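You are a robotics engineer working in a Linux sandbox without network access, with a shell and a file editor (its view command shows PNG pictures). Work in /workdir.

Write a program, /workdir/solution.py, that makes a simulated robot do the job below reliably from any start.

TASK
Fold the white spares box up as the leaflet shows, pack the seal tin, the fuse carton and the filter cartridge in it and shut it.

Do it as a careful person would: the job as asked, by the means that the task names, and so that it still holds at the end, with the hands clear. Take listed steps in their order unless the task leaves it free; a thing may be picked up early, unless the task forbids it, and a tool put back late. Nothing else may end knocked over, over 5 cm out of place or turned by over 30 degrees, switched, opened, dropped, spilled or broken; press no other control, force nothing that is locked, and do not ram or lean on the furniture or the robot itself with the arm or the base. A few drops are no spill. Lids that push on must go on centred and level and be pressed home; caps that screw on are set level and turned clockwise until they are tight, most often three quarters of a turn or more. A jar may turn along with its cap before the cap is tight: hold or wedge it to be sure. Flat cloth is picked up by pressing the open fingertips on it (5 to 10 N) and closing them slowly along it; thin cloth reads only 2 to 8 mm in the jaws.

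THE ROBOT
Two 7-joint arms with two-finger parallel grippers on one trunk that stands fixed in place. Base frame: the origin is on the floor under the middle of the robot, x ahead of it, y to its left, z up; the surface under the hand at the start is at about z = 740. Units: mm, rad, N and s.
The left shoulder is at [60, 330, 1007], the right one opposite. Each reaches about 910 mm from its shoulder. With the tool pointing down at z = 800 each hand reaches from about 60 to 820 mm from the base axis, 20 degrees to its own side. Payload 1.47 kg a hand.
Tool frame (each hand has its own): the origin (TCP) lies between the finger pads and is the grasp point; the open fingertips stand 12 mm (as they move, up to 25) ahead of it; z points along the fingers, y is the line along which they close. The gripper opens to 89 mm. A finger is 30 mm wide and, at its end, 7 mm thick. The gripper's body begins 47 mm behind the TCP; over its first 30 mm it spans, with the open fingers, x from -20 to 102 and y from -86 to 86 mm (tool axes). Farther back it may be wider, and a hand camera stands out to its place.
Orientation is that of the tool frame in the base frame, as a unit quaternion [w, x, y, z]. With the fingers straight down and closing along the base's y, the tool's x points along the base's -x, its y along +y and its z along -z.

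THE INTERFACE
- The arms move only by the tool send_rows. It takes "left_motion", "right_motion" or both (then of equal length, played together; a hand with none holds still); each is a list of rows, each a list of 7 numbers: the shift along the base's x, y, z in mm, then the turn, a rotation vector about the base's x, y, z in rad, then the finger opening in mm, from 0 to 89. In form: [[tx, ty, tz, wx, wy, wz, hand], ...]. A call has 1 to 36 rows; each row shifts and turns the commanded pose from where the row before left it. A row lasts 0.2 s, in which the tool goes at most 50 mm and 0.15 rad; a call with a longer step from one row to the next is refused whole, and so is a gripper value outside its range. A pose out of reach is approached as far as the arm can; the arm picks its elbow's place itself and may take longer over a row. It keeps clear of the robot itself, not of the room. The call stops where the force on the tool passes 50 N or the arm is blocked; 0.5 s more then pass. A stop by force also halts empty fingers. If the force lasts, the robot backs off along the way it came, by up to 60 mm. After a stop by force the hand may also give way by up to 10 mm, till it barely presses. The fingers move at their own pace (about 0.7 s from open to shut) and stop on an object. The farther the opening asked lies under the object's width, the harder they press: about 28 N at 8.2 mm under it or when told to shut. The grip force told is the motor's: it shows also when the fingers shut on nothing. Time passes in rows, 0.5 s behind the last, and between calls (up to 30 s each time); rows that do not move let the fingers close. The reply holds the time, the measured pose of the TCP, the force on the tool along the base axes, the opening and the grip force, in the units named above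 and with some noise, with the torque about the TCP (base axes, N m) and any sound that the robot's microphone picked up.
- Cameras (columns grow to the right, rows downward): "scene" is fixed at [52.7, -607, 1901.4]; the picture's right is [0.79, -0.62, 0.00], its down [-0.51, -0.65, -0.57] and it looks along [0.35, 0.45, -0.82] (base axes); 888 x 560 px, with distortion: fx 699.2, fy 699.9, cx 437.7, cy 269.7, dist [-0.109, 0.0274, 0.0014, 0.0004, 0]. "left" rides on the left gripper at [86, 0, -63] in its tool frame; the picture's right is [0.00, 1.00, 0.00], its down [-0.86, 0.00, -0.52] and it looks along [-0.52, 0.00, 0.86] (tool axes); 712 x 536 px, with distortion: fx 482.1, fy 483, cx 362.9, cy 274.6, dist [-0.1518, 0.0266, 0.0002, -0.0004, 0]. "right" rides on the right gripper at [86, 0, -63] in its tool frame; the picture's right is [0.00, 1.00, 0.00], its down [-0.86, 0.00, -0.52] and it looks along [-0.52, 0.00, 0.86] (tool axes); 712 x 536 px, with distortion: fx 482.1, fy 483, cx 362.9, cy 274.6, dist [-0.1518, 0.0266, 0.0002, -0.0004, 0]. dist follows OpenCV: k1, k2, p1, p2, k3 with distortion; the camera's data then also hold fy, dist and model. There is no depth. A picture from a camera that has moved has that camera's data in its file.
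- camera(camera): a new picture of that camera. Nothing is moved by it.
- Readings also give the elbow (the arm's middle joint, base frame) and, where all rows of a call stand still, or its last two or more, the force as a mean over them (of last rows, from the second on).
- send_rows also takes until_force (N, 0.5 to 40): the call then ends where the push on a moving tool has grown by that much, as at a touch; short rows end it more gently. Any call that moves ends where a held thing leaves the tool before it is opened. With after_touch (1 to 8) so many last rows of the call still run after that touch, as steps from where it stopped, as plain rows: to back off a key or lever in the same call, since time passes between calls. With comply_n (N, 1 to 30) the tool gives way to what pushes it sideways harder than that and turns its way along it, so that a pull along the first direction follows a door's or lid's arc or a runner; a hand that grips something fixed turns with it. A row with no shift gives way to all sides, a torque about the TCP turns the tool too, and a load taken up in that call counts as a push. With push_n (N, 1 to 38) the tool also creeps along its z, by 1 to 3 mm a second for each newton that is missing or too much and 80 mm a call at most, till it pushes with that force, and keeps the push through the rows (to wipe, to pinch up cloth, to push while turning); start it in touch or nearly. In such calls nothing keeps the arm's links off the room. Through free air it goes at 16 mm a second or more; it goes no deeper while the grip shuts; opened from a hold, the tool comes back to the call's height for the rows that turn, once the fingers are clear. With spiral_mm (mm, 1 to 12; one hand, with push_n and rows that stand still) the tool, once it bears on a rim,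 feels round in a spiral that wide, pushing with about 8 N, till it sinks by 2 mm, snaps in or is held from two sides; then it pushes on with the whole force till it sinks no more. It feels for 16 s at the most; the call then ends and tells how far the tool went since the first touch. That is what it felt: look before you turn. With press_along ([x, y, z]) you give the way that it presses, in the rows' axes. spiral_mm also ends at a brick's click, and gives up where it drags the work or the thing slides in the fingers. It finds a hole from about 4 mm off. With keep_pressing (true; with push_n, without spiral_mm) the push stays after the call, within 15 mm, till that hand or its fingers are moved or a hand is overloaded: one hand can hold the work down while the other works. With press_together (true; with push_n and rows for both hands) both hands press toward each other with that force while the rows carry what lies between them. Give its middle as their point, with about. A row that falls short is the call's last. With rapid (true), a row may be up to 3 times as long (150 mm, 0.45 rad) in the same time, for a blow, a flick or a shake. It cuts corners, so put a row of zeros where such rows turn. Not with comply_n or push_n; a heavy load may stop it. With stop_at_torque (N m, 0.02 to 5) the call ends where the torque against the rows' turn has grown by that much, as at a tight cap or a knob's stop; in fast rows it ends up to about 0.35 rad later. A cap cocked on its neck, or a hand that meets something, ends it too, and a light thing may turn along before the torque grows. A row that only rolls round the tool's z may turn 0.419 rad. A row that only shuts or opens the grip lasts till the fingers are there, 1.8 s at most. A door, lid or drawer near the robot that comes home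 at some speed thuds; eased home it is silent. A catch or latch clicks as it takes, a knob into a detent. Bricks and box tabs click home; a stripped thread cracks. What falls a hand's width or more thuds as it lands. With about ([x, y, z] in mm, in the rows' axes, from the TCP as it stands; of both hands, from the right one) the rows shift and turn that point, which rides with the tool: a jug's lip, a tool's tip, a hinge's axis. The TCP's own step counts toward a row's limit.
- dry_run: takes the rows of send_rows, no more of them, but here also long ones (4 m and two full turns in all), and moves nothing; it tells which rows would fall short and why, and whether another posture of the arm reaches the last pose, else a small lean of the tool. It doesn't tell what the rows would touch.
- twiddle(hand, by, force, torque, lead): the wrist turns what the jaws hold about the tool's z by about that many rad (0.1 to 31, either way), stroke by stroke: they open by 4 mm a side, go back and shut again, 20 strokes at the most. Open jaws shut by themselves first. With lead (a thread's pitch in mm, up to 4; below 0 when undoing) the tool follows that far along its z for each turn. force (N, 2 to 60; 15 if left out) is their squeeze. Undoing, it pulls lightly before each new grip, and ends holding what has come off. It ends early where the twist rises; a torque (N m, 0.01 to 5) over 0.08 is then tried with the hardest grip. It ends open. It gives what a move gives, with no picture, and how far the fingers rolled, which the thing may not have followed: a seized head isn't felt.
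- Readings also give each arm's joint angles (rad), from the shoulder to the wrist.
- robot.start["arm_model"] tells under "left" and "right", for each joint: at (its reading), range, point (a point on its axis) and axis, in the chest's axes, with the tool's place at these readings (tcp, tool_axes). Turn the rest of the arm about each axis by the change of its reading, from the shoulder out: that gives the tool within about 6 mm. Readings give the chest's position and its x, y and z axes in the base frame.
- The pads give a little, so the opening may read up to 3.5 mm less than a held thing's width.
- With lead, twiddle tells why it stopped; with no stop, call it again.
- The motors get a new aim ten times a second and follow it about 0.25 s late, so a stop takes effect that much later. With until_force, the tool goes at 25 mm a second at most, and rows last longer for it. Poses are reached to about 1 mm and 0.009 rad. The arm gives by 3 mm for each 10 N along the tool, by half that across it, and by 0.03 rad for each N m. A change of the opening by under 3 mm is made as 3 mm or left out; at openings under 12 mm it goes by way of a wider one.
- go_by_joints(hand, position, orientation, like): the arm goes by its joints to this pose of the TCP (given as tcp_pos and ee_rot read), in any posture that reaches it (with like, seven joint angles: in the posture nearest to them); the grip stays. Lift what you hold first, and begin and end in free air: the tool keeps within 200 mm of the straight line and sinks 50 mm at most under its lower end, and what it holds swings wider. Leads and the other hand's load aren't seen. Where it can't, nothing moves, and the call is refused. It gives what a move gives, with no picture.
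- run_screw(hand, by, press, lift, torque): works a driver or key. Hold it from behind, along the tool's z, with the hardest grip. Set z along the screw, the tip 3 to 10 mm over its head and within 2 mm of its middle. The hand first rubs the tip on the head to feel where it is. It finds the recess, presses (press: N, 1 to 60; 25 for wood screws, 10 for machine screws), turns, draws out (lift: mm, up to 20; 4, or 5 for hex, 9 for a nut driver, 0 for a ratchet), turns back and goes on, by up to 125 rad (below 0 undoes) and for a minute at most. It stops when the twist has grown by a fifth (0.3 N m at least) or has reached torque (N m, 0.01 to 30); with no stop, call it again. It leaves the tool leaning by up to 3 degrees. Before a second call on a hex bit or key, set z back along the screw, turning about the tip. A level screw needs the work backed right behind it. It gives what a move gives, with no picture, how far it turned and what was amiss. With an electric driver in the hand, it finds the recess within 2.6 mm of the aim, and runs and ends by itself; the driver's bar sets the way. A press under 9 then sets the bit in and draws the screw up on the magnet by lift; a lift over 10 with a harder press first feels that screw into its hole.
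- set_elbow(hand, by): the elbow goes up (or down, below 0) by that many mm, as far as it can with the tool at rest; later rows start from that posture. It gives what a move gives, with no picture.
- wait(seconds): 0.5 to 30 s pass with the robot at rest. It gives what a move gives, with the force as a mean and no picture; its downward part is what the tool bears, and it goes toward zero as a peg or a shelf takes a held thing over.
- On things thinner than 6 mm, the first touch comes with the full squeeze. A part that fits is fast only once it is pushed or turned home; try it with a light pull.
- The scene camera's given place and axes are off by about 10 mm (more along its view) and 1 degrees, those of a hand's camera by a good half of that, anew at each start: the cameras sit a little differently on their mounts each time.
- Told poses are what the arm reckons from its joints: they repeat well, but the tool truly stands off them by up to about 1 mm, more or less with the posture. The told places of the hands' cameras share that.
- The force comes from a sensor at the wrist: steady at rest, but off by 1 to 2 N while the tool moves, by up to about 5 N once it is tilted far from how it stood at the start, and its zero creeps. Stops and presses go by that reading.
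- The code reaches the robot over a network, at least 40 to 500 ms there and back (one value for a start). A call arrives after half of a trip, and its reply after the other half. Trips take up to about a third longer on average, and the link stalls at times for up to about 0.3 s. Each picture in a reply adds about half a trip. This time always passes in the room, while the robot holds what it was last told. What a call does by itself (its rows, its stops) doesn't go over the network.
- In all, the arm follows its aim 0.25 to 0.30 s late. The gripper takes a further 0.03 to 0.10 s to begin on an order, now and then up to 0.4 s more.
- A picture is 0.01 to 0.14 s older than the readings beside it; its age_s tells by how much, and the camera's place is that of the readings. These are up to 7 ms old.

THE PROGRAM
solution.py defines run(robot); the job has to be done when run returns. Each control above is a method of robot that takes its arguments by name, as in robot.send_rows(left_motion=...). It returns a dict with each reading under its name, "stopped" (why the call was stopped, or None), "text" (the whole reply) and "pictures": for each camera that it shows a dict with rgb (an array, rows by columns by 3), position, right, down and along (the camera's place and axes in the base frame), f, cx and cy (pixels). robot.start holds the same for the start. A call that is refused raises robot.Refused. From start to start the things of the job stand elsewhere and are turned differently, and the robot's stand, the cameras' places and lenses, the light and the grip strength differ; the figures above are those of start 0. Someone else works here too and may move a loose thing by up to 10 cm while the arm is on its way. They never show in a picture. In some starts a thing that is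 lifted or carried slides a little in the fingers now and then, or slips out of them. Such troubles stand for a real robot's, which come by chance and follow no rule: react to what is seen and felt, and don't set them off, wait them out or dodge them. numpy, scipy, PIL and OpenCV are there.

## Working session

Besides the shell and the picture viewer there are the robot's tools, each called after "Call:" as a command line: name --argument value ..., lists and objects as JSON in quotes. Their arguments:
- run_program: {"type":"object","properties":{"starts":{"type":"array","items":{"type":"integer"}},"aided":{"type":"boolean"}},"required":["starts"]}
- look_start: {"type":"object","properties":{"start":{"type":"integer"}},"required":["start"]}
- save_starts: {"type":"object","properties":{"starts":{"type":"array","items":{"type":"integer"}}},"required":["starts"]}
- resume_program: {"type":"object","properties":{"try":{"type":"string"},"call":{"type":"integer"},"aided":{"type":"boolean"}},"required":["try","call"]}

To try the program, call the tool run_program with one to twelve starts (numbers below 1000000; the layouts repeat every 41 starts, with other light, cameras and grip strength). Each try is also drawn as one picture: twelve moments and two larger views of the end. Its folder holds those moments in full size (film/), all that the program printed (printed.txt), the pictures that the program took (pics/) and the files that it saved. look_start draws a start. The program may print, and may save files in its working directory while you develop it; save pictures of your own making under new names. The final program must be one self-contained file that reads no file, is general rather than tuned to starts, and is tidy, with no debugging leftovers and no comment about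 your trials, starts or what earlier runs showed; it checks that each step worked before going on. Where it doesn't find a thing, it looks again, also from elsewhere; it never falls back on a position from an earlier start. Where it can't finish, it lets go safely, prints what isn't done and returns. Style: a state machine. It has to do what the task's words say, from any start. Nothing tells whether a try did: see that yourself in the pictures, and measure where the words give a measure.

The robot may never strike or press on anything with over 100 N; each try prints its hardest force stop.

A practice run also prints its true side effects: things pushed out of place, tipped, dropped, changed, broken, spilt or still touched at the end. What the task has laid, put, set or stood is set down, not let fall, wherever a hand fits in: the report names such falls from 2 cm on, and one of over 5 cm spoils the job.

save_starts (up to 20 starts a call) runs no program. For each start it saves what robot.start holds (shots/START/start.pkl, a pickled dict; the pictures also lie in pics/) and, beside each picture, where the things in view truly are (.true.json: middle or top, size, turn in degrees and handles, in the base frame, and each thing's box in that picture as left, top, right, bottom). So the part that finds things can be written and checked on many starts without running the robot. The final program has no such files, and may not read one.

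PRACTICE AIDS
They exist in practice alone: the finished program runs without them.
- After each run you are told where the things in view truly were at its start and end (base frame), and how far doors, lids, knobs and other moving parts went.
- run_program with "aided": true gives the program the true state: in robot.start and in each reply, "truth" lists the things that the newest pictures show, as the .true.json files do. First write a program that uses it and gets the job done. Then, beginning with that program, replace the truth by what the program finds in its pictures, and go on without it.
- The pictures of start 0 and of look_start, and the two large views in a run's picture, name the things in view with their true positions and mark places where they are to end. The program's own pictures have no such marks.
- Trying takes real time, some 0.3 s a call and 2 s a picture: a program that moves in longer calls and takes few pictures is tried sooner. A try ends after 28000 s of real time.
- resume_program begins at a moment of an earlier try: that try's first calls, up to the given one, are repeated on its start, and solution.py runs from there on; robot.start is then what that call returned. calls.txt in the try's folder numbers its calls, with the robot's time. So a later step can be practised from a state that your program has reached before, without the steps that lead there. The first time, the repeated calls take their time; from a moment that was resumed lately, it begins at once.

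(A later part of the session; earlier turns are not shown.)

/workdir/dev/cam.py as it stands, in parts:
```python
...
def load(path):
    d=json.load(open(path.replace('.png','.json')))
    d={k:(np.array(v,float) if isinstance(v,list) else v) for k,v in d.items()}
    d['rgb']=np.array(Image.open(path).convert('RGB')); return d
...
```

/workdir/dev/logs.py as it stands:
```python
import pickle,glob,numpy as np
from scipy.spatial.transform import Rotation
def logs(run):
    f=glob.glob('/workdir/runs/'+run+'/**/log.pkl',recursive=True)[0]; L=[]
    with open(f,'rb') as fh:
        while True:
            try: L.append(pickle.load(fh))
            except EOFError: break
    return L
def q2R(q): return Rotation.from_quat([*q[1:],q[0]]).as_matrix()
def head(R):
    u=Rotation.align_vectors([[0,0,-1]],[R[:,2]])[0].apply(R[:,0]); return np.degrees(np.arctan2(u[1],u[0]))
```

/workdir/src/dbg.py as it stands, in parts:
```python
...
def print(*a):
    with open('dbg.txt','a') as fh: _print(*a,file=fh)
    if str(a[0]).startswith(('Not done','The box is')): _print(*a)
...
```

Call:
run_program --starts '[12,6,7,8,10,11,14,15]' --aided true

```text
start 12: the program ran to its end; ended at 682 s after 371 calls; force stops 0; side effects: none; picture: runs/076_start12/film.png
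truly, at the start (base frame, mm): white spares box middle [483.0, 100.0, 741.0], turned -107.0 degrees; seal tin middle [299.0, -30.0, 750.0], turned -173.0 degrees; white spares box inside top [484.0, 99.0, 743.0], turned -107.0 degrees; fuse carton middle [394.0, -212.0, 750.0], turned -146.0 degrees; filter cartridge middle [386.0, -126.0, 750.0], turned 119.0 degrees; box leaflet middle [700.0, -293.0, 873.0], turned -91.0 degrees; white spares box left front ear middle [426.0, 229.0, 741.0], turned to -0.0 degrees (shut 90.0, open 0.0); white spares box front wall middle [394.0, 127.0, 741.0], turned to -0.0 degrees (shut 90.0, open 0.0); white spares box wall top middle [367.0, 136.0, 741.0], turned to -0.0 degrees (shut 90.0, open 0.0); white spares box left side middle [515.0, 202.0, 741.0], turned to -0.0 degrees (shut 90.0, open 0.0); white spares box inner wall middle [340.0, 144.0, 741.0], turned to -0.0 degrees (shut 90.0, open 0.0); white spares box right back ear middle [538.0, -30.0, 741.0], turned to 0.0 degrees (shut 90.0, open 0.0); worn seal middle [462.0, 338.0, 745.0], turned 90.0 degrees; worn seal middle [372.0, 338.0, 745.0], turned 90.0 degrees; new seal middle [442.0, 463.0, 847.0], turned 90.0 degrees; white spares box right side middle [450.0, -3.0, 741.0], turned to -0.0 degrees (shut 90.0, open 0.0)
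truly, at the end (base frame, mm): white spares box middle [451.0, -9.0, 741.0], turned 0.0 degrees; knurled piston nut middle [442.0, 463.0, 872.0], turned -90.0 degrees; follower plate middle [442.0, 463.0, 858.0], turned 90.0 degrees; new seal middle [442.0, 463.0, 847.0], turned 90.0 degrees; guide ring middle [442.0, 463.0, 834.0], turned 90.0 degrees; new seal middle [442.0, 463.0, 820.0], turned 90.0 degrees; worn seal middle [372.0, 338.0, 745.0], turned 90.0 degrees; worn seal middle [462.0, 338.0, 745.0], turned 90.0 degrees; scrap tray middle [442.0, 603.0, 754.0], turned -90.0 degrees; grease tub middle [182.0, -570.0, 764.0], turned -90.0 degrees; care caddy middle [362.0, -695.0, 750.0], turned -90.0 degrees; piston leaflet middle [721.0, 463.0, 873.0], turned -90.0 degrees; box leaflet middle [700.0, -293.0, 873.0], turned -91.0 degrees
truly, parts that move: white spares box left front ear turns from 90 (shut) to 0 (open) degrees: -0 at the start, -25.4 to 154.7 on the way, 89.6 at the end; white spares box front wall turns from 90 (shut) to 0 (open) degrees: -0 at the start, -0.1 to 90.5 on the way, 89.5 at the end; white spares box wall top turns from 90 (shut) to 0 (open) degrees: -0 at the start, -0 to 97.4 on the way, 86.3 at the end; white spares box left side turns from 90 (shut) to 0 (open) degrees: -0 at the start, -0 to 146.3 on the way, 89.3 at the end; white spares box inner wall turns from 90 (shut) to 0 (open) degrees: -0 at the start, -0 to 109.5 on the way, 94.2 at the end; white spares box right back ear turns from 90 (shut) to 0 (open) degrees: 0 at the start, -24.6 to 153.5 on the way, 89.5 at the end; white spares box right side turns from 90 (shut) to 0 (open) degrees: -0 at the start, -0 to 146.1 on the way, 89.3 at the end; white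 spares box left back ear turns from 90 (shut) to 0 (open) degrees: 0 at the start, -25.4 to 154.9 on the way, 89.5 at the end
The box is folded, packed and shut.

start 6: the program ran to its end; ended at 605 s after 331 calls; force stops 0; side effects: none; picture: runs/076_start6/film.png
truly, at the start (base frame, mm): white spares box middle [564.0, 133.0, 741.0], turned -105.0 degrees; seal tin middle [361.0, -179.0, 750.0], turned 114.0 degrees; white spares box inside top [566.0, 132.0, 743.0], turned -105.0 degrees; fuse carton middle [483.0, -184.0, 750.0], turned -169.0 degrees; filter cartridge middle [531.0, -260.0, 750.0], turned 1.0 degrees; white spares box inner wall middle [419.0, 171.0, 741.0], turned to -0.0 degrees (shut 90.0, open 0.0); white spares box wall top middle [447.0, 163.0, 741.0], turned to -0.0 degrees (shut 90.0, open 0.0); white spares box front wall middle [475.0, 156.0, 741.0], turned to -0.0 degrees (shut 90.0, open 0.0); white spares box left front ear middle [501.0, 260.0, 741.0], turned to -0.0 degrees (shut 90.0, open 0.0); white spares box right front ear middle [447.0, 53.0, 741.0], turned to -0.0 degrees (shut 90.0, open 0.0); knurled piston nut middle [542.0, 463.0, 872.0], turned -90.0 degrees; worn seal middle [472.0, 338.0, 745.0], turned 90.0 degrees; follower plate middle [542.0, 463.0, 858.0], turned 90.0 degrees; white spares box left side middle [591.0, 236.0, 741.0], turned to -0.0 degrees (shut 90.0, open 0.0); new seal middle [542.0, 463.0, 847.0], turned 90.0 degrees; white spares box right side middle [537.0, 29.0, 741.0], turned to -0.0 degrees (shut 90.0, open 0.0)
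truly, at the end (base frame, mm): white spares box middle [467.0, -10.0, 741.0], turned 0.0 degrees; knurled piston nut middle [542.0, 463.0, 872.0], turned -90.0 degrees; follower plate middle [542.0, 463.0, 858.0], turned 90.0 degrees; new seal middle [542.0, 463.0, 847.0], turned 90.0 degrees; guide ring middle [542.0, 463.0, 834.0], turned 90.0 degrees; new seal middle [542.0, 463.0, 820.0], turned 90.0 degrees; grease tub middle [282.0, -570.0, 764.0], turned -90.0 degrees; worn seal middle [562.0, 338.0, 745.0], turned 90.0 degrees; care caddy middle [462.0, -695.0, 750.0], turned -90.0 degrees; scrap tray middle [542.0, 603.0, 754.0], turned -90.0 degrees
truly, parts that move: white spares box inner wall turns from 90 (shut) to 0 (open) degrees: -0 at the start, -0 to 110.9 on the way, 101.1 at the end; white spares box wall top turns from 90 (shut) to 0 (open) degrees: -0 at the start, -0 to 84.1 on the way, 79.3 at the end; white spares box front wall turns from 90 (shut) to 0 (open) degrees: -0 at the start, -0.1 to 90.5 on the way, 89.6 at the end; white spares box left front ear turns from 90 (shut) to 0 (open) degrees: -0 at the start, -24.9 to 153.6 on the way, 89.6 at the end; white spares box right front ear turns from 90 (shut) to 0 (open) degrees: -0 at the start, -21.4 to 154.3 on the way, 89.6 at the end; white spares box left side turns from 90 (shut) to 0 (open) degrees: -0 at the start, -0 to 146.2 on the way, 89.2 at the end; white spares box right side turns from 90 (shut) to 0 (open) degrees: -0 at the start, -0.1 to 144.9 on the way, 89.2 at the end; white spares box back wall turns from 90 (shut) to 0 (open) degrees: -0 at the start, -0.7 to 90.5 on the way, 87.5 at the end
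The box is folded, packed and shut.

start 7: the program ran to its end; ended at 620 s after 332 calls; force stops 1, the hardest at 50 N; side effects: none; picture: runs/076_start7/film.png
truly, at the start (base frame, mm): white spares box middle [473.0, 129.0, 741.0], turned -83.0 degrees; seal tin middle [398.0, -76.0, 750.0], turned -81.0 degrees; white spares box inside top [475.0, 129.0, 743.0], turned -83.0 degrees; fuse carton middle [490.0, -64.0, 750.0], turned 64.0 degrees; filter cartridge middle [483.0, -192.0, 750.0], turned 33.0 degrees; white spares box left back ear middle [551.0, 247.0, 741.0], turned to 0.0 degrees (shut 90.0, open 0.0); white spares box back wall middle [564.0, 140.0, 741.0], turned to -0.0 degrees (shut 90.0, open 0.0); white spares box left side middle [460.0, 236.0, 741.0], turned to -0.0 degrees (shut 90.0, open 0.0); white spares box left lid wing middle [642.0, 247.0, 741.0], turned to 0.0 degrees (shut 90.0, open 0.0); white spares box lid middle [651.0, 151.0, 741.0], turned to -0.0 degrees (shut 90.0, open 0.0); white spares box right back ear middle [577.0, 34.0, 741.0], turned to 0.0 degrees (shut 90.0, open 0.0); white spares box left front ear middle [368.0, 224.0, 741.0], turned to -0.0 degrees (shut 90.0, open 0.0); white spares box front wall middle [381.0, 118.0, 741.0], turned to -0.0 degrees (shut 90.0, open 0.0); worn seal middle [562.0, 388.0, 745.0], turned 90.0 degrees; white spares box right side middle [486.0, 23.0, 741.0], turned to -0.0 degrees (shut 90.0, open 0.0); white spares box right lid wing middle [665.0, 56.0, 741.0], turned to 0.0 degrees (shut 90.0, open 0.0)
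truly, at the end (base frame, mm): white spares box middle [471.0, 13.0, 741.0], turned 0.0 degrees; grease tub middle [282.0, -520.0, 764.0], turned -90.0 degrees; care caddy middle [462.0, -645.0, 750.0], turned -90.0 degrees; oil bottle middle [282.0, -668.0, 785.0], turned -90.0 degrees
truly, parts that move: white spares box left back ear turns from 90 (shut) to 0 (open) degrees: 0 at the start, -23.7 to 153.6 on the way, 89.4 at the end; white spares box back wall turns from 90 (shut) to 0 (open) degrees: -0 at the start, -0.5 to 90.5 on the way, 87.5 at the end; white spares box left side turns from 90 (shut) to 0 (open) degrees: -0 at the start, -0 to 145.7 on the way, 89.2 at the end; white spares box left lid wing turns from 90 (shut) to 0 (open) degrees: 0 at the start, -0.1 to 172 on the way, 88.5 at the end; white spares box lid turns from 90 (shut) to 0 (open) degrees: -0 at the start, -0.2 to 92.3 on the way, 92.3 at the end; white spares box right back ear turns from 90 (shut) to 0 (open) degrees: 0 at the start, -24.1 to 154.1 on the way, 89.4 at the end; white spares box left front ear turns from 90 (shut) to 0 (open) degrees: -0 at the start, -23.7 to 153.8 on the way, 89.6 at the end; white spares box front wall turns from 90 (shut) to 0 (open) degrees: -0 at the start, -0.1 to 90.5 on the way, 89.5 at the end
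The box is folded, packed and shut.

start 8: the program ran to its end; ended at 676 s after 350 calls; force stops 0; side effects: none; picture: runs/076_start8/film.png
truly, at the start (base frame, mm): white spares box middle [552.0, 152.0, 741.0], turned -106.0 degrees; seal tin middle [343.0, 33.0, 750.0], turned 160.0 degrees; white spares box inside top [553.0, 152.0, 743.0], turned -106.0 degrees; fuse carton middle [537.0, -150.0, 750.0], turned -18.0 degrees; filter cartridge middle [439.0, -26.0, 750.0], turned 116.0 degrees; white spares box front wall middle [463.0, 177.0, 741.0], turned to -0.0 degrees (shut 90.0, open 0.0); white spares box left front ear middle [492.0, 281.0, 741.0], turned to -0.0 degrees (shut 90.0, open 0.0); white spares box wall top middle [435.0, 185.0, 741.0], turned to -0.0 degrees (shut 90.0, open 0.0); white spares box inner wall middle [408.0, 193.0, 741.0], turned to -0.0 degrees (shut 90.0, open 0.0); white spares box left side middle [581.0, 256.0, 741.0], turned to -0.0 degrees (shut 90.0, open 0.0); white spares box right front ear middle [434.0, 75.0, 741.0], turned to -0.0 degrees (shut 90.0, open 0.0); worn seal middle [512.0, 388.0, 745.0], turned 90.0 degrees; worn seal middle [422.0, 388.0, 745.0], turned 90.0 degrees; white spares box right side middle [523.0, 49.0, 741.0], turned to -0.0 degrees (shut 90.0, open 0.0); white spares box back wall middle [640.0, 127.0, 741.0], turned to -0.0 degrees (shut 90.0, open 0.0); white spares box left back ear middle [669.0, 230.0, 741.0], turned to 0.0 degrees (shut 90.0, open 0.0)
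truly, at the end (base frame, mm): white spares box middle [458.0, 21.0, 741.0], turned 0.0 degrees; knurled piston nut middle [492.0, 513.0, 872.0], turned -90.0 degrees; follower plate middle [492.0, 513.0, 858.0], turned 90.0 degrees; new seal middle [492.0, 513.0, 847.0], turned 90.0 degrees; guide ring middle [492.0, 513.0, 834.0], turned 90.0 degrees; grease tub middle [232.0, -520.0, 764.0], turned -90.0 degrees; care caddy middle [412.0, -645.0, 750.0], turned -90.0 degrees; oil bottle middle [232.0, -668.0, 785.0], turned -90.0 degrees; scrap tray middle [492.0, 653.0, 754.0], turned -90.0 degrees
truly, parts that move: white spares box front wall turns from 90 (shut) to 0 (open) degrees: -0 at the start, -0.1 to 90.5 on the way, 89.5 at the end; white spares box left front ear turns from 90 (shut) to 0 (open) degrees: -0 at the start, -26.4 to 153.8 on the way, 89.6 at the end; white spares box wall top turns from 90 (shut) to 0 (open) degrees: -0 at the start, -0 to 97.7 on the way, 85.5 at the end; white spares box inner wall turns from 90 (shut) to 0 (open) degrees: -0 at the start, -0 to 110.2 on the way, 95 at the end; white spares box left side turns from 90 (shut) to 0 (open) degrees: -0 at the start, -0 to 146.6 on the way, 89.3 at the end; white spares box right front ear turns from 90 (shut) to 0 (open) degrees: -0 at the start, -22.7 to 154.7 on the way, 89.6 at the end; white spares box right side turns from 90 (shut) to 0 (open) degrees: -0 at the start, -0.1 to 145.4 on the way, 89.3 at the end; white spares box back wall turns from 90 (shut) to 0 (open) degrees: -0 at the start, -0.6 to 90.5 on the way, 87.5 at the end
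The box is folded, packed and shut.

start 10: the program ran to its end; ended at 599 s after 300 calls; force stops 0; side effects: none; picture: runs/076_start10/film.png
truly, at the start (base frame, mm): white spares box middle [529.0, 168.0, 741.0], turned -106.0 degrees; seal tin middle [564.0, -178.0, 750.0], turned 144.0 degrees; white spares box inside top [530.0, 168.0, 743.0], turned -106.0 degrees; fuse carton middle [544.0, -95.0, 750.0], turned -138.0 degrees; filter cartridge middle [660.0, -138.0, 750.0], turned 131.0 degrees; white spares box wall top middle [412.0, 201.0, 741.0], turned to -0.0 degrees (shut 90.0, open 0.0); white spares box front wall middle [440.0, 193.0, 741.0], turned to -0.0 degrees (shut 90.0, open 0.0); white spares box inner wall middle [385.0, 209.0, 741.0], turned to -0.0 degrees (shut 90.0, open 0.0); white spares box right front ear middle [410.0, 90.0, 741.0], turned to -0.0 degrees (shut 90.0, open 0.0); white spares box left front ear middle [469.0, 296.0, 741.0], turned to -0.0 degrees (shut 90.0, open 0.0); white spares box right side middle [499.0, 65.0, 741.0], turned to -0.0 degrees (shut 90.0, open 0.0); white spares box left side middle [558.0, 271.0, 741.0], turned to -0.0 degrees (shut 90.0, open 0.0); worn seal middle [472.0, 388.0, 745.0], turned 90.0 degrees; white spares box back wall middle [617.0, 143.0, 741.0], turned to -0.0 degrees (shut 90.0, open 0.0); white spares box right back ear middle [588.0, 40.0, 741.0], turned to 0.0 degrees (shut 90.0, open 0.0); follower plate middle [542.0, 513.0, 858.0], turned 90.0 degrees
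truly, at the end (base frame, mm): white spares box middle [469.0, 15.0, 741.0], turned 1.0 degrees; knurled piston nut middle [542.0, 513.0, 872.0], turned -90.0 degrees; follower plate middle [542.0, 513.0, 858.0], turned 90.0 degrees; new seal middle [542.0, 513.0, 847.0], turned 90.0 degrees; guide ring middle [542.0, 513.0, 834.0], turned 90.0 degrees; new seal middle [542.0, 513.0, 820.0], turned 90.0 degrees; grease tub middle [282.0, -520.0, 764.0], turned -90.0 degrees; worn seal middle [562.0, 388.0, 745.0], turned 90.0 degrees; care caddy middle [462.0, -645.0, 750.0], turned -90.0 degrees; oil bottle middle [282.0, -668.0, 785.0], turned -90.0 degrees
truly, parts that move: white spares box wall top turns from 90 (shut) to 0 (open) degrees: -0 at the start, -0 to 97.8 on the way, 85.8 at the end; white spares box front wall turns from 90 (shut) to 0 (open) degrees: -0 at the start, -0.1 to 90.5 on the way, 89.5 at the end; white spares box inner wall turns from 90 (shut) to 0 (open) degrees: -0 at the start, -0 to 109.6 on the way, 94.5 at the end; white spares box right front ear turns from 90 (shut) to 0 (open) degrees: -0 at the start, -21.8 to 154.8 on the way, 89.6 at the end; white spares box left front ear turns from 90 (shut) to 0 (open) degrees: -0 at the start, -26.8 to 153.1 on the way, 89.6 at the end; white spares box right side turns from 90 (shut) to 0 (open) degrees: -0 at the start, -0.1 to 145 on the way, 89.3 at the end; white spares box left side turns from 90 (shut) to 0 (open) degrees: -0 at the start, -0 to 146.8 on the way, 89.3 at the end; white spares box back wall turns from 90 (shut) to 0 (open) degrees: -0 at the start, -0.4 to 90.5 on the way, 87.5 at the end
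The box is folded, packed and shut.

start 11: the program ran to its end; ended at 630 s after 322 calls; force stops 0; side effects: none; picture: runs/076_start11/film.png
truly, at the start (base frame, mm): white spares box middle [446.0, 20.0, 741.0], turned -85.0 degrees; seal tin middle [605.0, -186.0, 750.0], turned -36.0 degrees; white spares box inside top [447.0, 20.0, 743.0], turned -85.0 degrees; fuse carton middle [450.0, -268.0, 750.0], turned -65.0 degrees; filter cartridge middle [529.0, -254.0, 750.0], turned 173.0 degrees; white spares box front wall middle [354.0, 12.0, 741.0], turned to -0.0 degrees (shut 90.0, open 0.0); white spares box wall top middle [325.0, 10.0, 741.0], turned to -0.0 degrees (shut 90.0, open 0.0); white spares box left front ear middle [344.0, 119.0, 741.0], turned to -0.0 degrees (shut 90.0, open 0.0); white spares box inner wall middle [297.0, 7.0, 741.0], turned to -0.0 degrees (shut 90.0, open 0.0); white spares box left side middle [437.0, 127.0, 741.0], turned to -0.0 degrees (shut 90.0, open 0.0); white spares box right front ear middle [363.0, -94.0, 741.0], turned to -0.0 degrees (shut 90.0, open 0.0); white spares box right side middle [455.0, -87.0, 741.0], turned to -0.0 degrees (shut 90.0, open 0.0); white spares box back wall middle [538.0, 28.0, 741.0], turned to -0.0 degrees (shut 90.0, open 0.0); white spares box left back ear middle [528.0, 135.0, 741.0], turned to 0.0 degrees (shut 90.0, open 0.0); white spares box right back ear middle [546.0, -79.0, 741.0], turned to 0.0 degrees (shut 90.0, open 0.0); grease tub middle [332.0, -620.0, 764.0], turned -90.0 degrees
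truly, at the end (base frame, mm): white spares box middle [512.0, -59.0, 741.0], turned 1.0 degrees; white spares box inside top [512.0, -57.0, 743.0], turned 1.0 degrees; knurled piston nut middle [592.0, 413.0, 872.0], turned -90.0 degrees; follower plate middle [592.0, 413.0, 858.0], turned 90.0 degrees; grease tub middle [332.0, -620.0, 764.0], turned -90.0 degrees
truly, parts that move: white spares box front wall turns from 90 (shut) to 0 (open) degrees: -0 at the start, -0.1 to 90.5 on the way, 89.5 at the end; white spares box wall top turns from 90 (shut) to 0 (open) degrees: -0 at the start, -0.1 to 98.1 on the way, 85.7 at the end; white spares box left front ear turns from 90 (shut) to 0 (open) degrees: -0 at the start, -22.9 to 154.5 on the way, 89.6 at the end; white spares box inner wall turns from 90 (shut) to 0 (open) degrees: -0 at the start, -0 to 109.7 on the way, 94.1 at the end; white spares box left side turns from 90 (shut) to 0 (open) degrees: -0 at the start, -0 to 145.3 on the way, 89.3 at the end; white spares box right front ear turns from 90 (shut) to 0 (open) degrees: -0 at the start, -24.5 to 154.1 on the way, 89.6 at the end; white spares box right side turns from 90 (shut) to 0 (open) degrees: -0 at the start, -0 to 146 on the way, 89.3 at the end; white spares box back wall turns from 90 (shut) to 0 (open) degrees: -0 at the start, -0.3 to 90.5 on the way, 87.5 at the end
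The box is folded, packed and shut.

start 14: the program ran to its end; ended at 428 s after 221 calls; force stops 0; side effects: none; picture: runs/076_start14/film.png
truly, at the start (base frame, mm): white spares box middle [530.0, 95.0, 741.0], turned -65.0 degrees; seal tin middle [486.0, -126.0, 750.0], turned 81.0 degrees; white spares box inside top [532.0, 95.0, 743.0], turned -65.0 degrees; fuse carton middle [680.0, -90.0, 750.0], turned -43.0 degrees; filter cartridge middle [630.0, -275.0, 750.0], turned 164.0 degrees; white spares box left front ear middle [401.0, 152.0, 741.0], turned to -0.0 degrees (shut 90.0, open 0.0); white spares box left side middle [485.0, 192.0, 741.0], turned to -0.0 degrees (shut 90.0, open 0.0); white spares box front wall middle [447.0, 55.0, 741.0], turned to -0.0 degrees (shut 90.0, open 0.0); white spares box wall top middle [421.0, 43.0, 741.0], turned to -0.0 degrees (shut 90.0, open 0.0); white spares box left back ear middle [568.0, 230.0, 741.0], turned to 0.0 degrees (shut 90.0, open 0.0); white spares box inner wall middle [395.0, 31.0, 741.0], turned to -0.0 degrees (shut 90.0, open 0.0); white spares box right front ear middle [492.0, -42.0, 741.0], turned to -0.0 degrees (shut 90.0, open 0.0); white spares box back wall middle [614.0, 134.0, 741.0], turned to -0.0 degrees (shut 90.0, open 0.0); worn seal middle [572.0, 338.0, 745.0], turned 90.0 degrees; white spares box left lid wing middle [654.0, 259.0, 741.0], turned to 0.0 degrees (shut 90.0, open 0.0); white spares box right side middle [576.0, -2.0, 741.0], turned to -0.0 degrees (shut 90.0, open 0.0)
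truly, at the end (base frame, mm): white spares box middle [612.0, 91.0, 742.0], turned -76.0 degrees; seal tin middle [486.0, -126.0, 750.0], turned 81.0 degrees; white spares box inside top [613.0, 91.0, 743.0], turned -76.0 degrees; fuse carton middle [680.0, -90.0, 750.0], turned -43.0 degrees; filter cartridge middle [630.0, -275.0, 750.0], turned 164.0 degrees; knurled piston nut middle [642.0, 463.0, 872.0], turned -90.0 degrees; follower plate middle [642.0, 463.0, 858.0], turned 90.0 degrees; new seal middle [642.0, 463.0, 847.0], turned 90.0 degrees; grease tub middle [382.0, -570.0, 764.0], turned -90.0 degrees; guide ring middle [642.0, 463.0, 834.0], turned 90.0 degrees; new seal middle [642.0, 463.0, 820.0], turned 90.0 degrees; worn seal middle [572.0, 338.0, 745.0], turned 90.0 degrees
truly, parts that move: white spares box left front ear turns from 90 (shut) to 0 (open) degrees: -0 at the start, -26.5 to 155 on the way, 79.9 at the end; white spares box left side turns from 90 (shut) to 0 (open) degrees: -0 at the start, -0 to 146.7 on the way, 66.5 at the end; white spares box front wall turns from 90 (shut) to 0 (open) degrees: -0 at the start, -0.1 to 87.9 on the way, 35.2 at the end; white spares box wall top turns from 90 (shut) to 0 (open) degrees: -0 at the start, -0 to 18.2 on the way, 5.9 at the end; white spares box left back ear turns from 90 (shut) to 0 (open) degrees: 0 at the start, -26.5 to 155.8 on the way, 89.9 at the end; white spares box inner wall turns from 90 (shut) to 0 (open) degrees: -0 at the start, -0.1 to 67.7 on the way, 39.1 at the end; white spares box right front ear turns from 90 (shut) to 0 (open) degrees: -0 at the start, -19.5 to 155.4 on the way, 71.3 at the end; white spares box back wall turns from 90 (shut) to 0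 (open) degrees: -0 at the start, -0.6 to 0.5 on the way, -0 at the end
Not done: folding the box, packing the spares, shutting the lid.

start 15: the program ran to its end; ended at 655 s after 322 calls; force stops 0; side effects: none; picture: runs/076_start15/film.png
truly, at the start (base frame, mm): white spares box middle [441.0, 52.0, 741.0], turned -100.0 degrees; seal tin middle [482.0, -196.0, 750.0], turned 169.0 degrees; white spares box inside top [443.0, 51.0, 743.0], turned -100.0 degrees; fuse carton middle [320.0, -130.0, 750.0], turned 36.0 degrees; filter cartridge middle [574.0, -186.0, 750.0], turned 169.0 degrees; white spares box left side middle [461.0, 157.0, 741.0], turned to -0.0 degrees (shut 90.0, open 0.0); white spares box left front ear middle [370.0, 174.0, 741.0], turned to -0.0 degrees (shut 90.0, open 0.0); knurled piston nut middle [492.0, 413.0, 872.0], turned -90.0 degrees; follower plate middle [492.0, 413.0, 858.0], turned 90.0 degrees; white spares box left back ear middle [551.0, 140.0, 741.0], turned to 0.0 degrees (shut 90.0, open 0.0); white spares box front wall middle [350.0, 68.0, 741.0], turned to -0.0 degrees (shut 90.0, open 0.0); worn seal middle [422.0, 288.0, 745.0], turned 90.0 degrees; new seal middle [492.0, 413.0, 847.0], turned 90.0 degrees; white spares box wall top middle [322.0, 74.0, 741.0], turned to -0.0 degrees (shut 90.0, open 0.0); worn seal middle [512.0, 288.0, 745.0], turned 90.0 degrees; guide ring middle [492.0, 413.0, 834.0], turned 90.0 degrees
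truly, at the end (base frame, mm): white spares box middle [467.0, -50.0, 741.0], turned -1.0 degrees; seal tin middle [432.0, -62.0, 753.0], turned -102.0 degrees; white spares box inside top [467.0, -49.0, 743.0], turned -1.0 degrees; fuse carton middle [466.0, -12.0, 753.0], turned 179.0 degrees; filter cartridge middle [500.0, -66.0, 753.0], turned -142.0 degrees; knurled piston nut middle [492.0, 413.0, 872.0], turned -90.0 degrees; follower plate middle [492.0, 413.0, 858.0], turned 90.0 degrees; new seal middle [492.0, 413.0, 847.0], turned 90.0 degrees; guide ring middle [492.0, 413.0, 834.0], turned 90.0 degrees; new seal middle [492.0, 413.0, 820.0], turned 90.0 degrees; worn seal middle [422.0, 288.0, 745.0], turned 90.0 degrees; scrap tray middle [492.0, 553.0, 754.0], turned -90.0 degrees; worn seal middle [512.0, 288.0, 745.0], turned 90.0 degrees; grease tub middle [232.0, -620.0, 764.0], turned -90.0 degrees; white spares box lid flap middle [470.0, 211.0, 742.0], turned to 0.2 degrees (shut 90.0, open 0.0)
truly, parts that move: white spares box left side turns from 90 (shut) to 0 (open) degrees: -0 at the start, -0.1 to 145.1 on the way, 89.4 at the end; white spares box left front ear turns from 90 (shut) to 0 (open) degrees: -0 at the start, -22.2 to 155.9 on the way, 89.6 at the end; white spares box left back ear turns from 90 (shut) to 0 (open) degrees: 0 at the start, -22.2 to 154.7 on the way, 81.7 at the end; white spares box front wall turns from 90 (shut) to 0 (open) degrees: -0 at the start, -0.1 to 90.5 on the way, 89.5 at the end; white spares box wall top turns from 90 (shut) to 0 (open) degrees: -0 at the start, -0 to 92.8 on the way, 82.3 at the end; white spares box right side turns from 90 (shut) to 0 (open) degrees: -0 at the start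, -0 to 146.8 on the way, 88.8 at the end; white spares box right back ear turns from 90 (shut) to 0 (open) degrees: 0 at the start, -26.9 to 153.1 on the way, 80.4 at the end; white spares box back wall turns from 90 (shut) to 0 (open) degrees: -0 at the start, -0.3 to 0.7 on the way, -0 at the end
Not done: shutting the lid.
```

```bash
cd /workdir; for s in 14 15; do echo == $s; grep -v '^plan' runs/076_start$s/dbg.txt | grep -v "^inspect_tray.* err -\?[0-2],-\?[0-2]," | cut -c1-170; done; grep  "Trouble\|STOP" runs/076_start{12,6,7,8,10,11}/dbg.txt | cut -c1-220; python - <<'EOF'
import pickle
for r in ('076_start14','076_start15'): print(pickle.load(open('/workdir/runs/%s/room.pkl'%r,'rb'))[1])
EOF
```

```text
== 14
survey #13 t27 err 0,-0,0.2 @530,95,25
drag #25 t48  @542,108,7
raise_sides #64 t114  LBE=-10 LFE=-10 LS=77 RBE=-6 RFE=-6 RS=75 @544,109,7
fold_ears #103 t191  LBE=83 LFE=80 LS=78 RBE=81 RFE=81 RS=76 @545,110,7
raise_front #133 t244  FW=41 IW=33 LS=76 RS=74 WT=5 @548,110,7
roll_front #150 t285  FW=35 IW=64 LBE=155 LS=66 RFE=76 RS=71 WT=18 @595,96,6
Trouble in roll_front: the inner wall did not come down
roll_front #172 t339  FW=36 IW=65 LBE=150 LS=67 RBE=81 RFE=71 RS=74 WT=18 @620,79,8
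Trouble in roll_front: the inner wall did not come down
roll_front #190 t377  
Trouble in roll_front: the left hand cannot reach there
roll_front #206 t407  
Trouble in roll_front: the left hand cannot reach there
Giving up at roll_front.
Not done: folding the box, packing the spares, shutting the lid.
== 15
survey #13 t32 err 1,2,-0.5 @441,52,-10
drag #26 t58  @444,57,-3
raise_sides #62 t132  LBE=-9 LFE=-9 LS=78 RBE=-11 RFE=-11 RS=78 @445,57,-3
fold_ears #102 t222  LBE=82 LFE=82 LS=79 RBE=81 RFE=82 RS=79 @445,56,-3
raise_front #133 t288  FW=42 IW=13 LS=77 RFE=82 RS=77 WT=34 @446,56,-3
   heard #158 click, click ['press_tabs', 'shift']
roll_front #160 t350  FW=90 IW=95 LFE=90 LS=90 RFE=90 RS=89 WT=84
pack #179 t387  
pack #193 t412  
pack #205 t437  
pack #205 t437  
turn_tray #212 t456  IW=96 @467,-50,90
inspect_lid #217 t461 err 1,3,-0.3 
turn_tray #224 t477  RBE=80 WT=83 @465,-50,90
inspect_lid #229 t483 err 1,3,-0.1 
turn_tray #236 t499  IW=97 WT=82 @466,-50,90
inspect_lid #241 t504 err 1,3,-0.2 
crease #255 t534  LLW=116 @467,-50,89
Trouble in crease: the left hand cannot reach there
inspect_lid #267 t554 err 1,3,0.3 LLW=60 LS=89 @466,-50,89
crease #280 t579  LLW=63 @467,-50,89
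Trouble in crease: the finger found no edge to bear on
inspect_lid #292 t600 err 2,3,0.3 LLW=60 @466,-50,89
crease #305 t625  LLW=65 @467,-50,89
Trouble in crease: the finger found no edge to bear on
inspect_lid #317 t646 err 1,3,0.4 LLW=60
Giving up at crease.
Not done: shutting the lid.
runs/076_start7/dbg.txt:   STOP #287 stopped in row 7 (right hand): the force on the tool passed its limit at 50 N (the reading ['close_lid', 'bring_lid_over']
runs/076_start7/dbg.txt:Trouble in close_lid: the arm was stopped stopped in row 7 (right hand): the force on the tool passed its limit at 50 N (the readings are from after the stop); the commanded pose is now the measur
runs/076_start8/dbg.txt:Trouble in pack: the fingers came down on something
404.0
256.0
```

```bash
cd /workdir; python dev/log.py 076_start14 110 150 | cut -c1-190; python dev/log.py 076_start15 242 256 | cut -c1-190; python - <<'EOF'
import sys; sys.path.insert(0,'/workdir/dev')
from logs import *
for n,name,kw,r in logs('076_start15'):
    if n in(254,255): print({k:v for k,v in r.items() if k not in('truth','chest axes','chest position')})
EOF
```

```text
111 t206 reach_round.travel |l 31,-0,124 f=1,-0,0 w0.0 |r -157,-0,28 f=0,0,1 w44.5   | 
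112 t207 reach_round.settle |l 32,-1,125 f=1,-1,0 w0.0   | 
113 t209 raise_front.reach_round |l 32,0,25 f=1,-0,1 w0.0   | 
116 t210 hold.shift |l 31,0,12 f=0,-0,0 w0.0   | 
117 t212 hold.press |l 33,-0,3 f=-7,4,25 w0.0   | @546,110,7
118 t213 hold.press |l 33,-1,3 f=-0,-1,25 w0.0   | 
119 t214 crease_front.lift_flap |r -159,-0,5 f=-0,0,0 w44.5   | 
120 t217 lift_flap.lower |r -159,-1,1 f=-0,0,0 w44.5 STOP  | 
121 t219 crease_front.lift_flap |r -150,0,0 f=-9,-2,6 w46.4   | 
122 t220 lift_flap.roll_up |r -151,0,10 f=-2,1,0 w44.8 STOP  | FW=2 IW=2 WT=2
123 t223 lift_flap.roll_up |r -133,1,44 f=-11,-3,8 w46.4   | IW=34 WT=16 @547,110,7
124 t225 crease_front.fold_over |r -153,0,8 f=-0,0,0 w44.5   | IW=12 WT=2
125 t229 crease_front.fold_over |r -93,0,44 f=-2,0,-0 w30.1   | FW=44 IW=17 WT=7
126 t230 raise_front.crease_front |r -98,1,10 f=-5,-1,4 w65.6   | FW=8 IW=49 WT=17
127 t232 raise_front.crease_front |r -98,1,3 f=-4,-0,4 w65.3   | FW=1 IW=57
128 t233 crease_front.shift |r -91,2,3 f=-7,-1,4 w65.6   | FW=2 IW=67 WT=15
129 t234 bear_on.shift |r -90,2,3 f=-8,-1,4 w65.9   | IW=68
130 t237 crease_front.roll_up |r -70,1,48 f=-3,1,-0 w65.3   | FW=49 IW=34 WT=7 @548,110,7
131 t239 crease_front.fold_over |r -99,0,10 f=-3,-1,2 w65.3   | FW=6 IW=53 WT=9
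132 t242 crease_front.fold_over |r -37,0,56 f=-3,1,-0 w64.6   | FW=88 IW=34 LFE=89 LS=76 RFE=89 RS=74 WT=5
133 t244 raise_front.crease_front |r -95,-1,112 f=-0,0,0 w64.3   | FW=41 IW=33 LFE=80 RFE=81
134 t246 travel.release |l 31,0,11 f=1,-1,1 w0.0   | FW=40 @544,111,7
135 t250 look.travel |l -68,98,340 f=-1,1,-0 w88.3 |r -91,-90,342 f=-0,-0,0 w87.7   | 
136 t251 look.settle |l -68,98,340 f=-1,1,-0 w88.3   | 
137 t252 look.settle |r -92,-89,342 f=-0,0,0 w87.7   | 
140 t257 reach_round.travel |l 67,-0,179 f=1,-0,0 w88.3 |r -160,-24,99 f=-1,0,0 w59.5   | 
141 t258 reach_round.settle |l 70,2,180 f=0,1,0 w88.3   | 
142 t260 roll_front.reach_round |l 66,-2,80 f=1,-0,0 w88.3   | 
144 t261 roll_front.hold_sides |l 66,-2,59 f=0,-0,0 w88.3   | 
145 t272 roll_front.hold_sides |l 66,-2,50 f=1,0,3 w65.9   | LBE=84 LS=85 RBE=82 RFE=82 RS=87
146 t274 hold_sides.press |l 68,-4,44 f=0,-1,7 w67.5   | FW=38 LBE=83 LFE=88 LS=92 RBE=80 RFE=88 RS=92
147 t275 roll_front.roll_inner_wall |r -160,-25,62 f=-2,-0,2 w59.5   | FW=24 IW=51 WT=9
148 t279 roll_front.roll_inner_wall |r -50,-25,54 f=-2,0,0 w63.4   | FW=70 IW=34 LBE=97 LFE=89 LS=90 RBE=93 RFE=89 WT=5 @550,113,7
149 t282 roll_front.roll_inner_wall |r -52,-26,20 f=-1,0,3 w31.4   | FW=50 IW=58 LBE=132 LFE=80 LS=74 RBE=133 RFE=77 RS=71 WT=11 @581,117,7
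150 t285 roll_front.roll_inner_wall |r -55,-23,22 f=4,2,14 w24.3   | FW=35 IW=64 LBE=155 LS=66 RBE=81 RFE=76 WT=18 @595,96,6
242 t510 crease.travel |l 191,105,27 f=0,-0,0 w45.2 |r 135,1,24 f=-0,0,-1 w55.5   | 
243 t511 hold.shift |r 134,0,11 f=-0,0,-1 w55.5   | 
244 t513 hold.press |r 135,-1,9 f=-9,8,32 w60.0   | tin@432,-61,13 cart@465,-11,13
245 t515 hold.press |r 135,0,9 f=0,3,30 w58.8   | 
246 t516 hold.press |r 135,0,9 f=-2,3,33 w59.5   | 
247 t518 stand_up.lift_flap |l 191,108,6 f=0,-0,0 w45.2   | 
248 t520 lift_flap.lower |l 191,107,3 f=-0,-0,0 w45.2 STOP  | 
249 t522 stand_up.lift_flap |l 191,96,2 f=1,9,11 w47.2   | 
250 t523 bear_on.shift |l 191,96,2 f=1,9,9 w47.2   | 
251 t524 bear_on.shift |l 191,96,2 f=1,9,9 w47.2   | 
252 t526 bear_on.shift |l 191,96,2 f=1,9,6 w47.2   | 
253 t528 lift_flap.roll_up |l 192,85,32 f=3,14,6 w48.0   | LLW=35 @467,-50,89 cart@466,-11,13
254 t531 stand_up.fold_over |l 191,103,8 f=-0,-0,0 w45.2   | LLW=13
255 t534 stand_up.fold_over |l 192,53,35 f=-0,3,-0 w14.8   | LLW=116 cart@501,-66,13
256 t536 let_go.shift |l 192,52,76 f=0,-0,-0 w44.8   | LLW=60 LS=89 tin@433,-61,13
{'stopped': None, 'time_s': 530.6, 'left_tcp_pos': [360.2, 144.4, 770.8], 'left_ee_rot': [0.065, 0.706, 0.703, 0.061], 'left_wrist_force': [0.2, -0.3, 0.0], 'left_moment': [0.06, 0.02, -0.02], 'left_width': 45.2, 'left_gripper_force': 0.0, 'left_joint angles': [-0.166, 0.009, 0.689, 2.782, -0.431, 0.215, 2.505], 'left_elbow': [108.1, 304.1, 1299.9], 'right_tcp_pos': [467.3, 77.5, 767.1], 'right_ee_rot': [0.195, -0.68, 0.684, 0.181], 'right_wrist_force': [-2.7, -1.2, 33.7], 'right_still pressing with': 34, 'right_moment': [-0.05, 0.15, -0.34], 'right_width': 59.5, 'right_gripper_force': 11.2, 'right_joint angles': [0.312, 0.574, 0.456, 2.082, 0.756, 0.237, 1.524], 'right_elbow':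 [242.0, -247.1, 1227.0], "left joints allow a turn about the tool's z of": [5.585, -0.524], 'stack': ['crease', 'stand_up', 'fold_over'], 'box': array([466.60876542, -47.17312503,  89.80727189])}
{'stopped': None, 'time_s': 534.5, 'left_tcp_pos': [405.0, 144.8, 797.9], 'left_ee_rot': [0.138, 0.696, 0.691, 0.137], 'left_wrist_force': [-3.2, -0.3, -0.3], 'left_moment': [-0.01, 0.15, -0.04], 'left_width': 14.8, 'left_gripper_force': 1.7, 'left_joint angles': [-0.284, 0.0, 0.702, 2.702, -1.1, 0.171, 3.047], 'left_elbow': [108.2, 309.0, 1299.9], 'left hand out of reach, approached as far as the arm can': 'row 14 (row 14: joint 7 at its end (1 is at the shoulder); short by 5.0 mm and 0.035 rad)', 'right_tcp_pos': [467.3, 77.6, 767.2], 'right_ee_rot': [0.195, -0.68, 0.683, 0.18], 'right_wrist_force': [-2.1, -0.7, 33.3], 'right_still pressing with': 34, 'right_moment': [-0.05, 0.1, -0.35], 'right_width': 59.5, 'right_gripper_force': 10.7, 'right_joint angles': [0.312, 0.574, 0.456, 2.082, 0.756, 0.236, 1.522], 'right_elbow': [242.0, -247.1, 1227.0], "left joints allow a turn about the tool's z of": [6.109, 0.0], 'stack': ['crease', 'stand_up', 'fold_over'], 'box': array([466.60876542, -47.17312503,  89.80727189])}
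```

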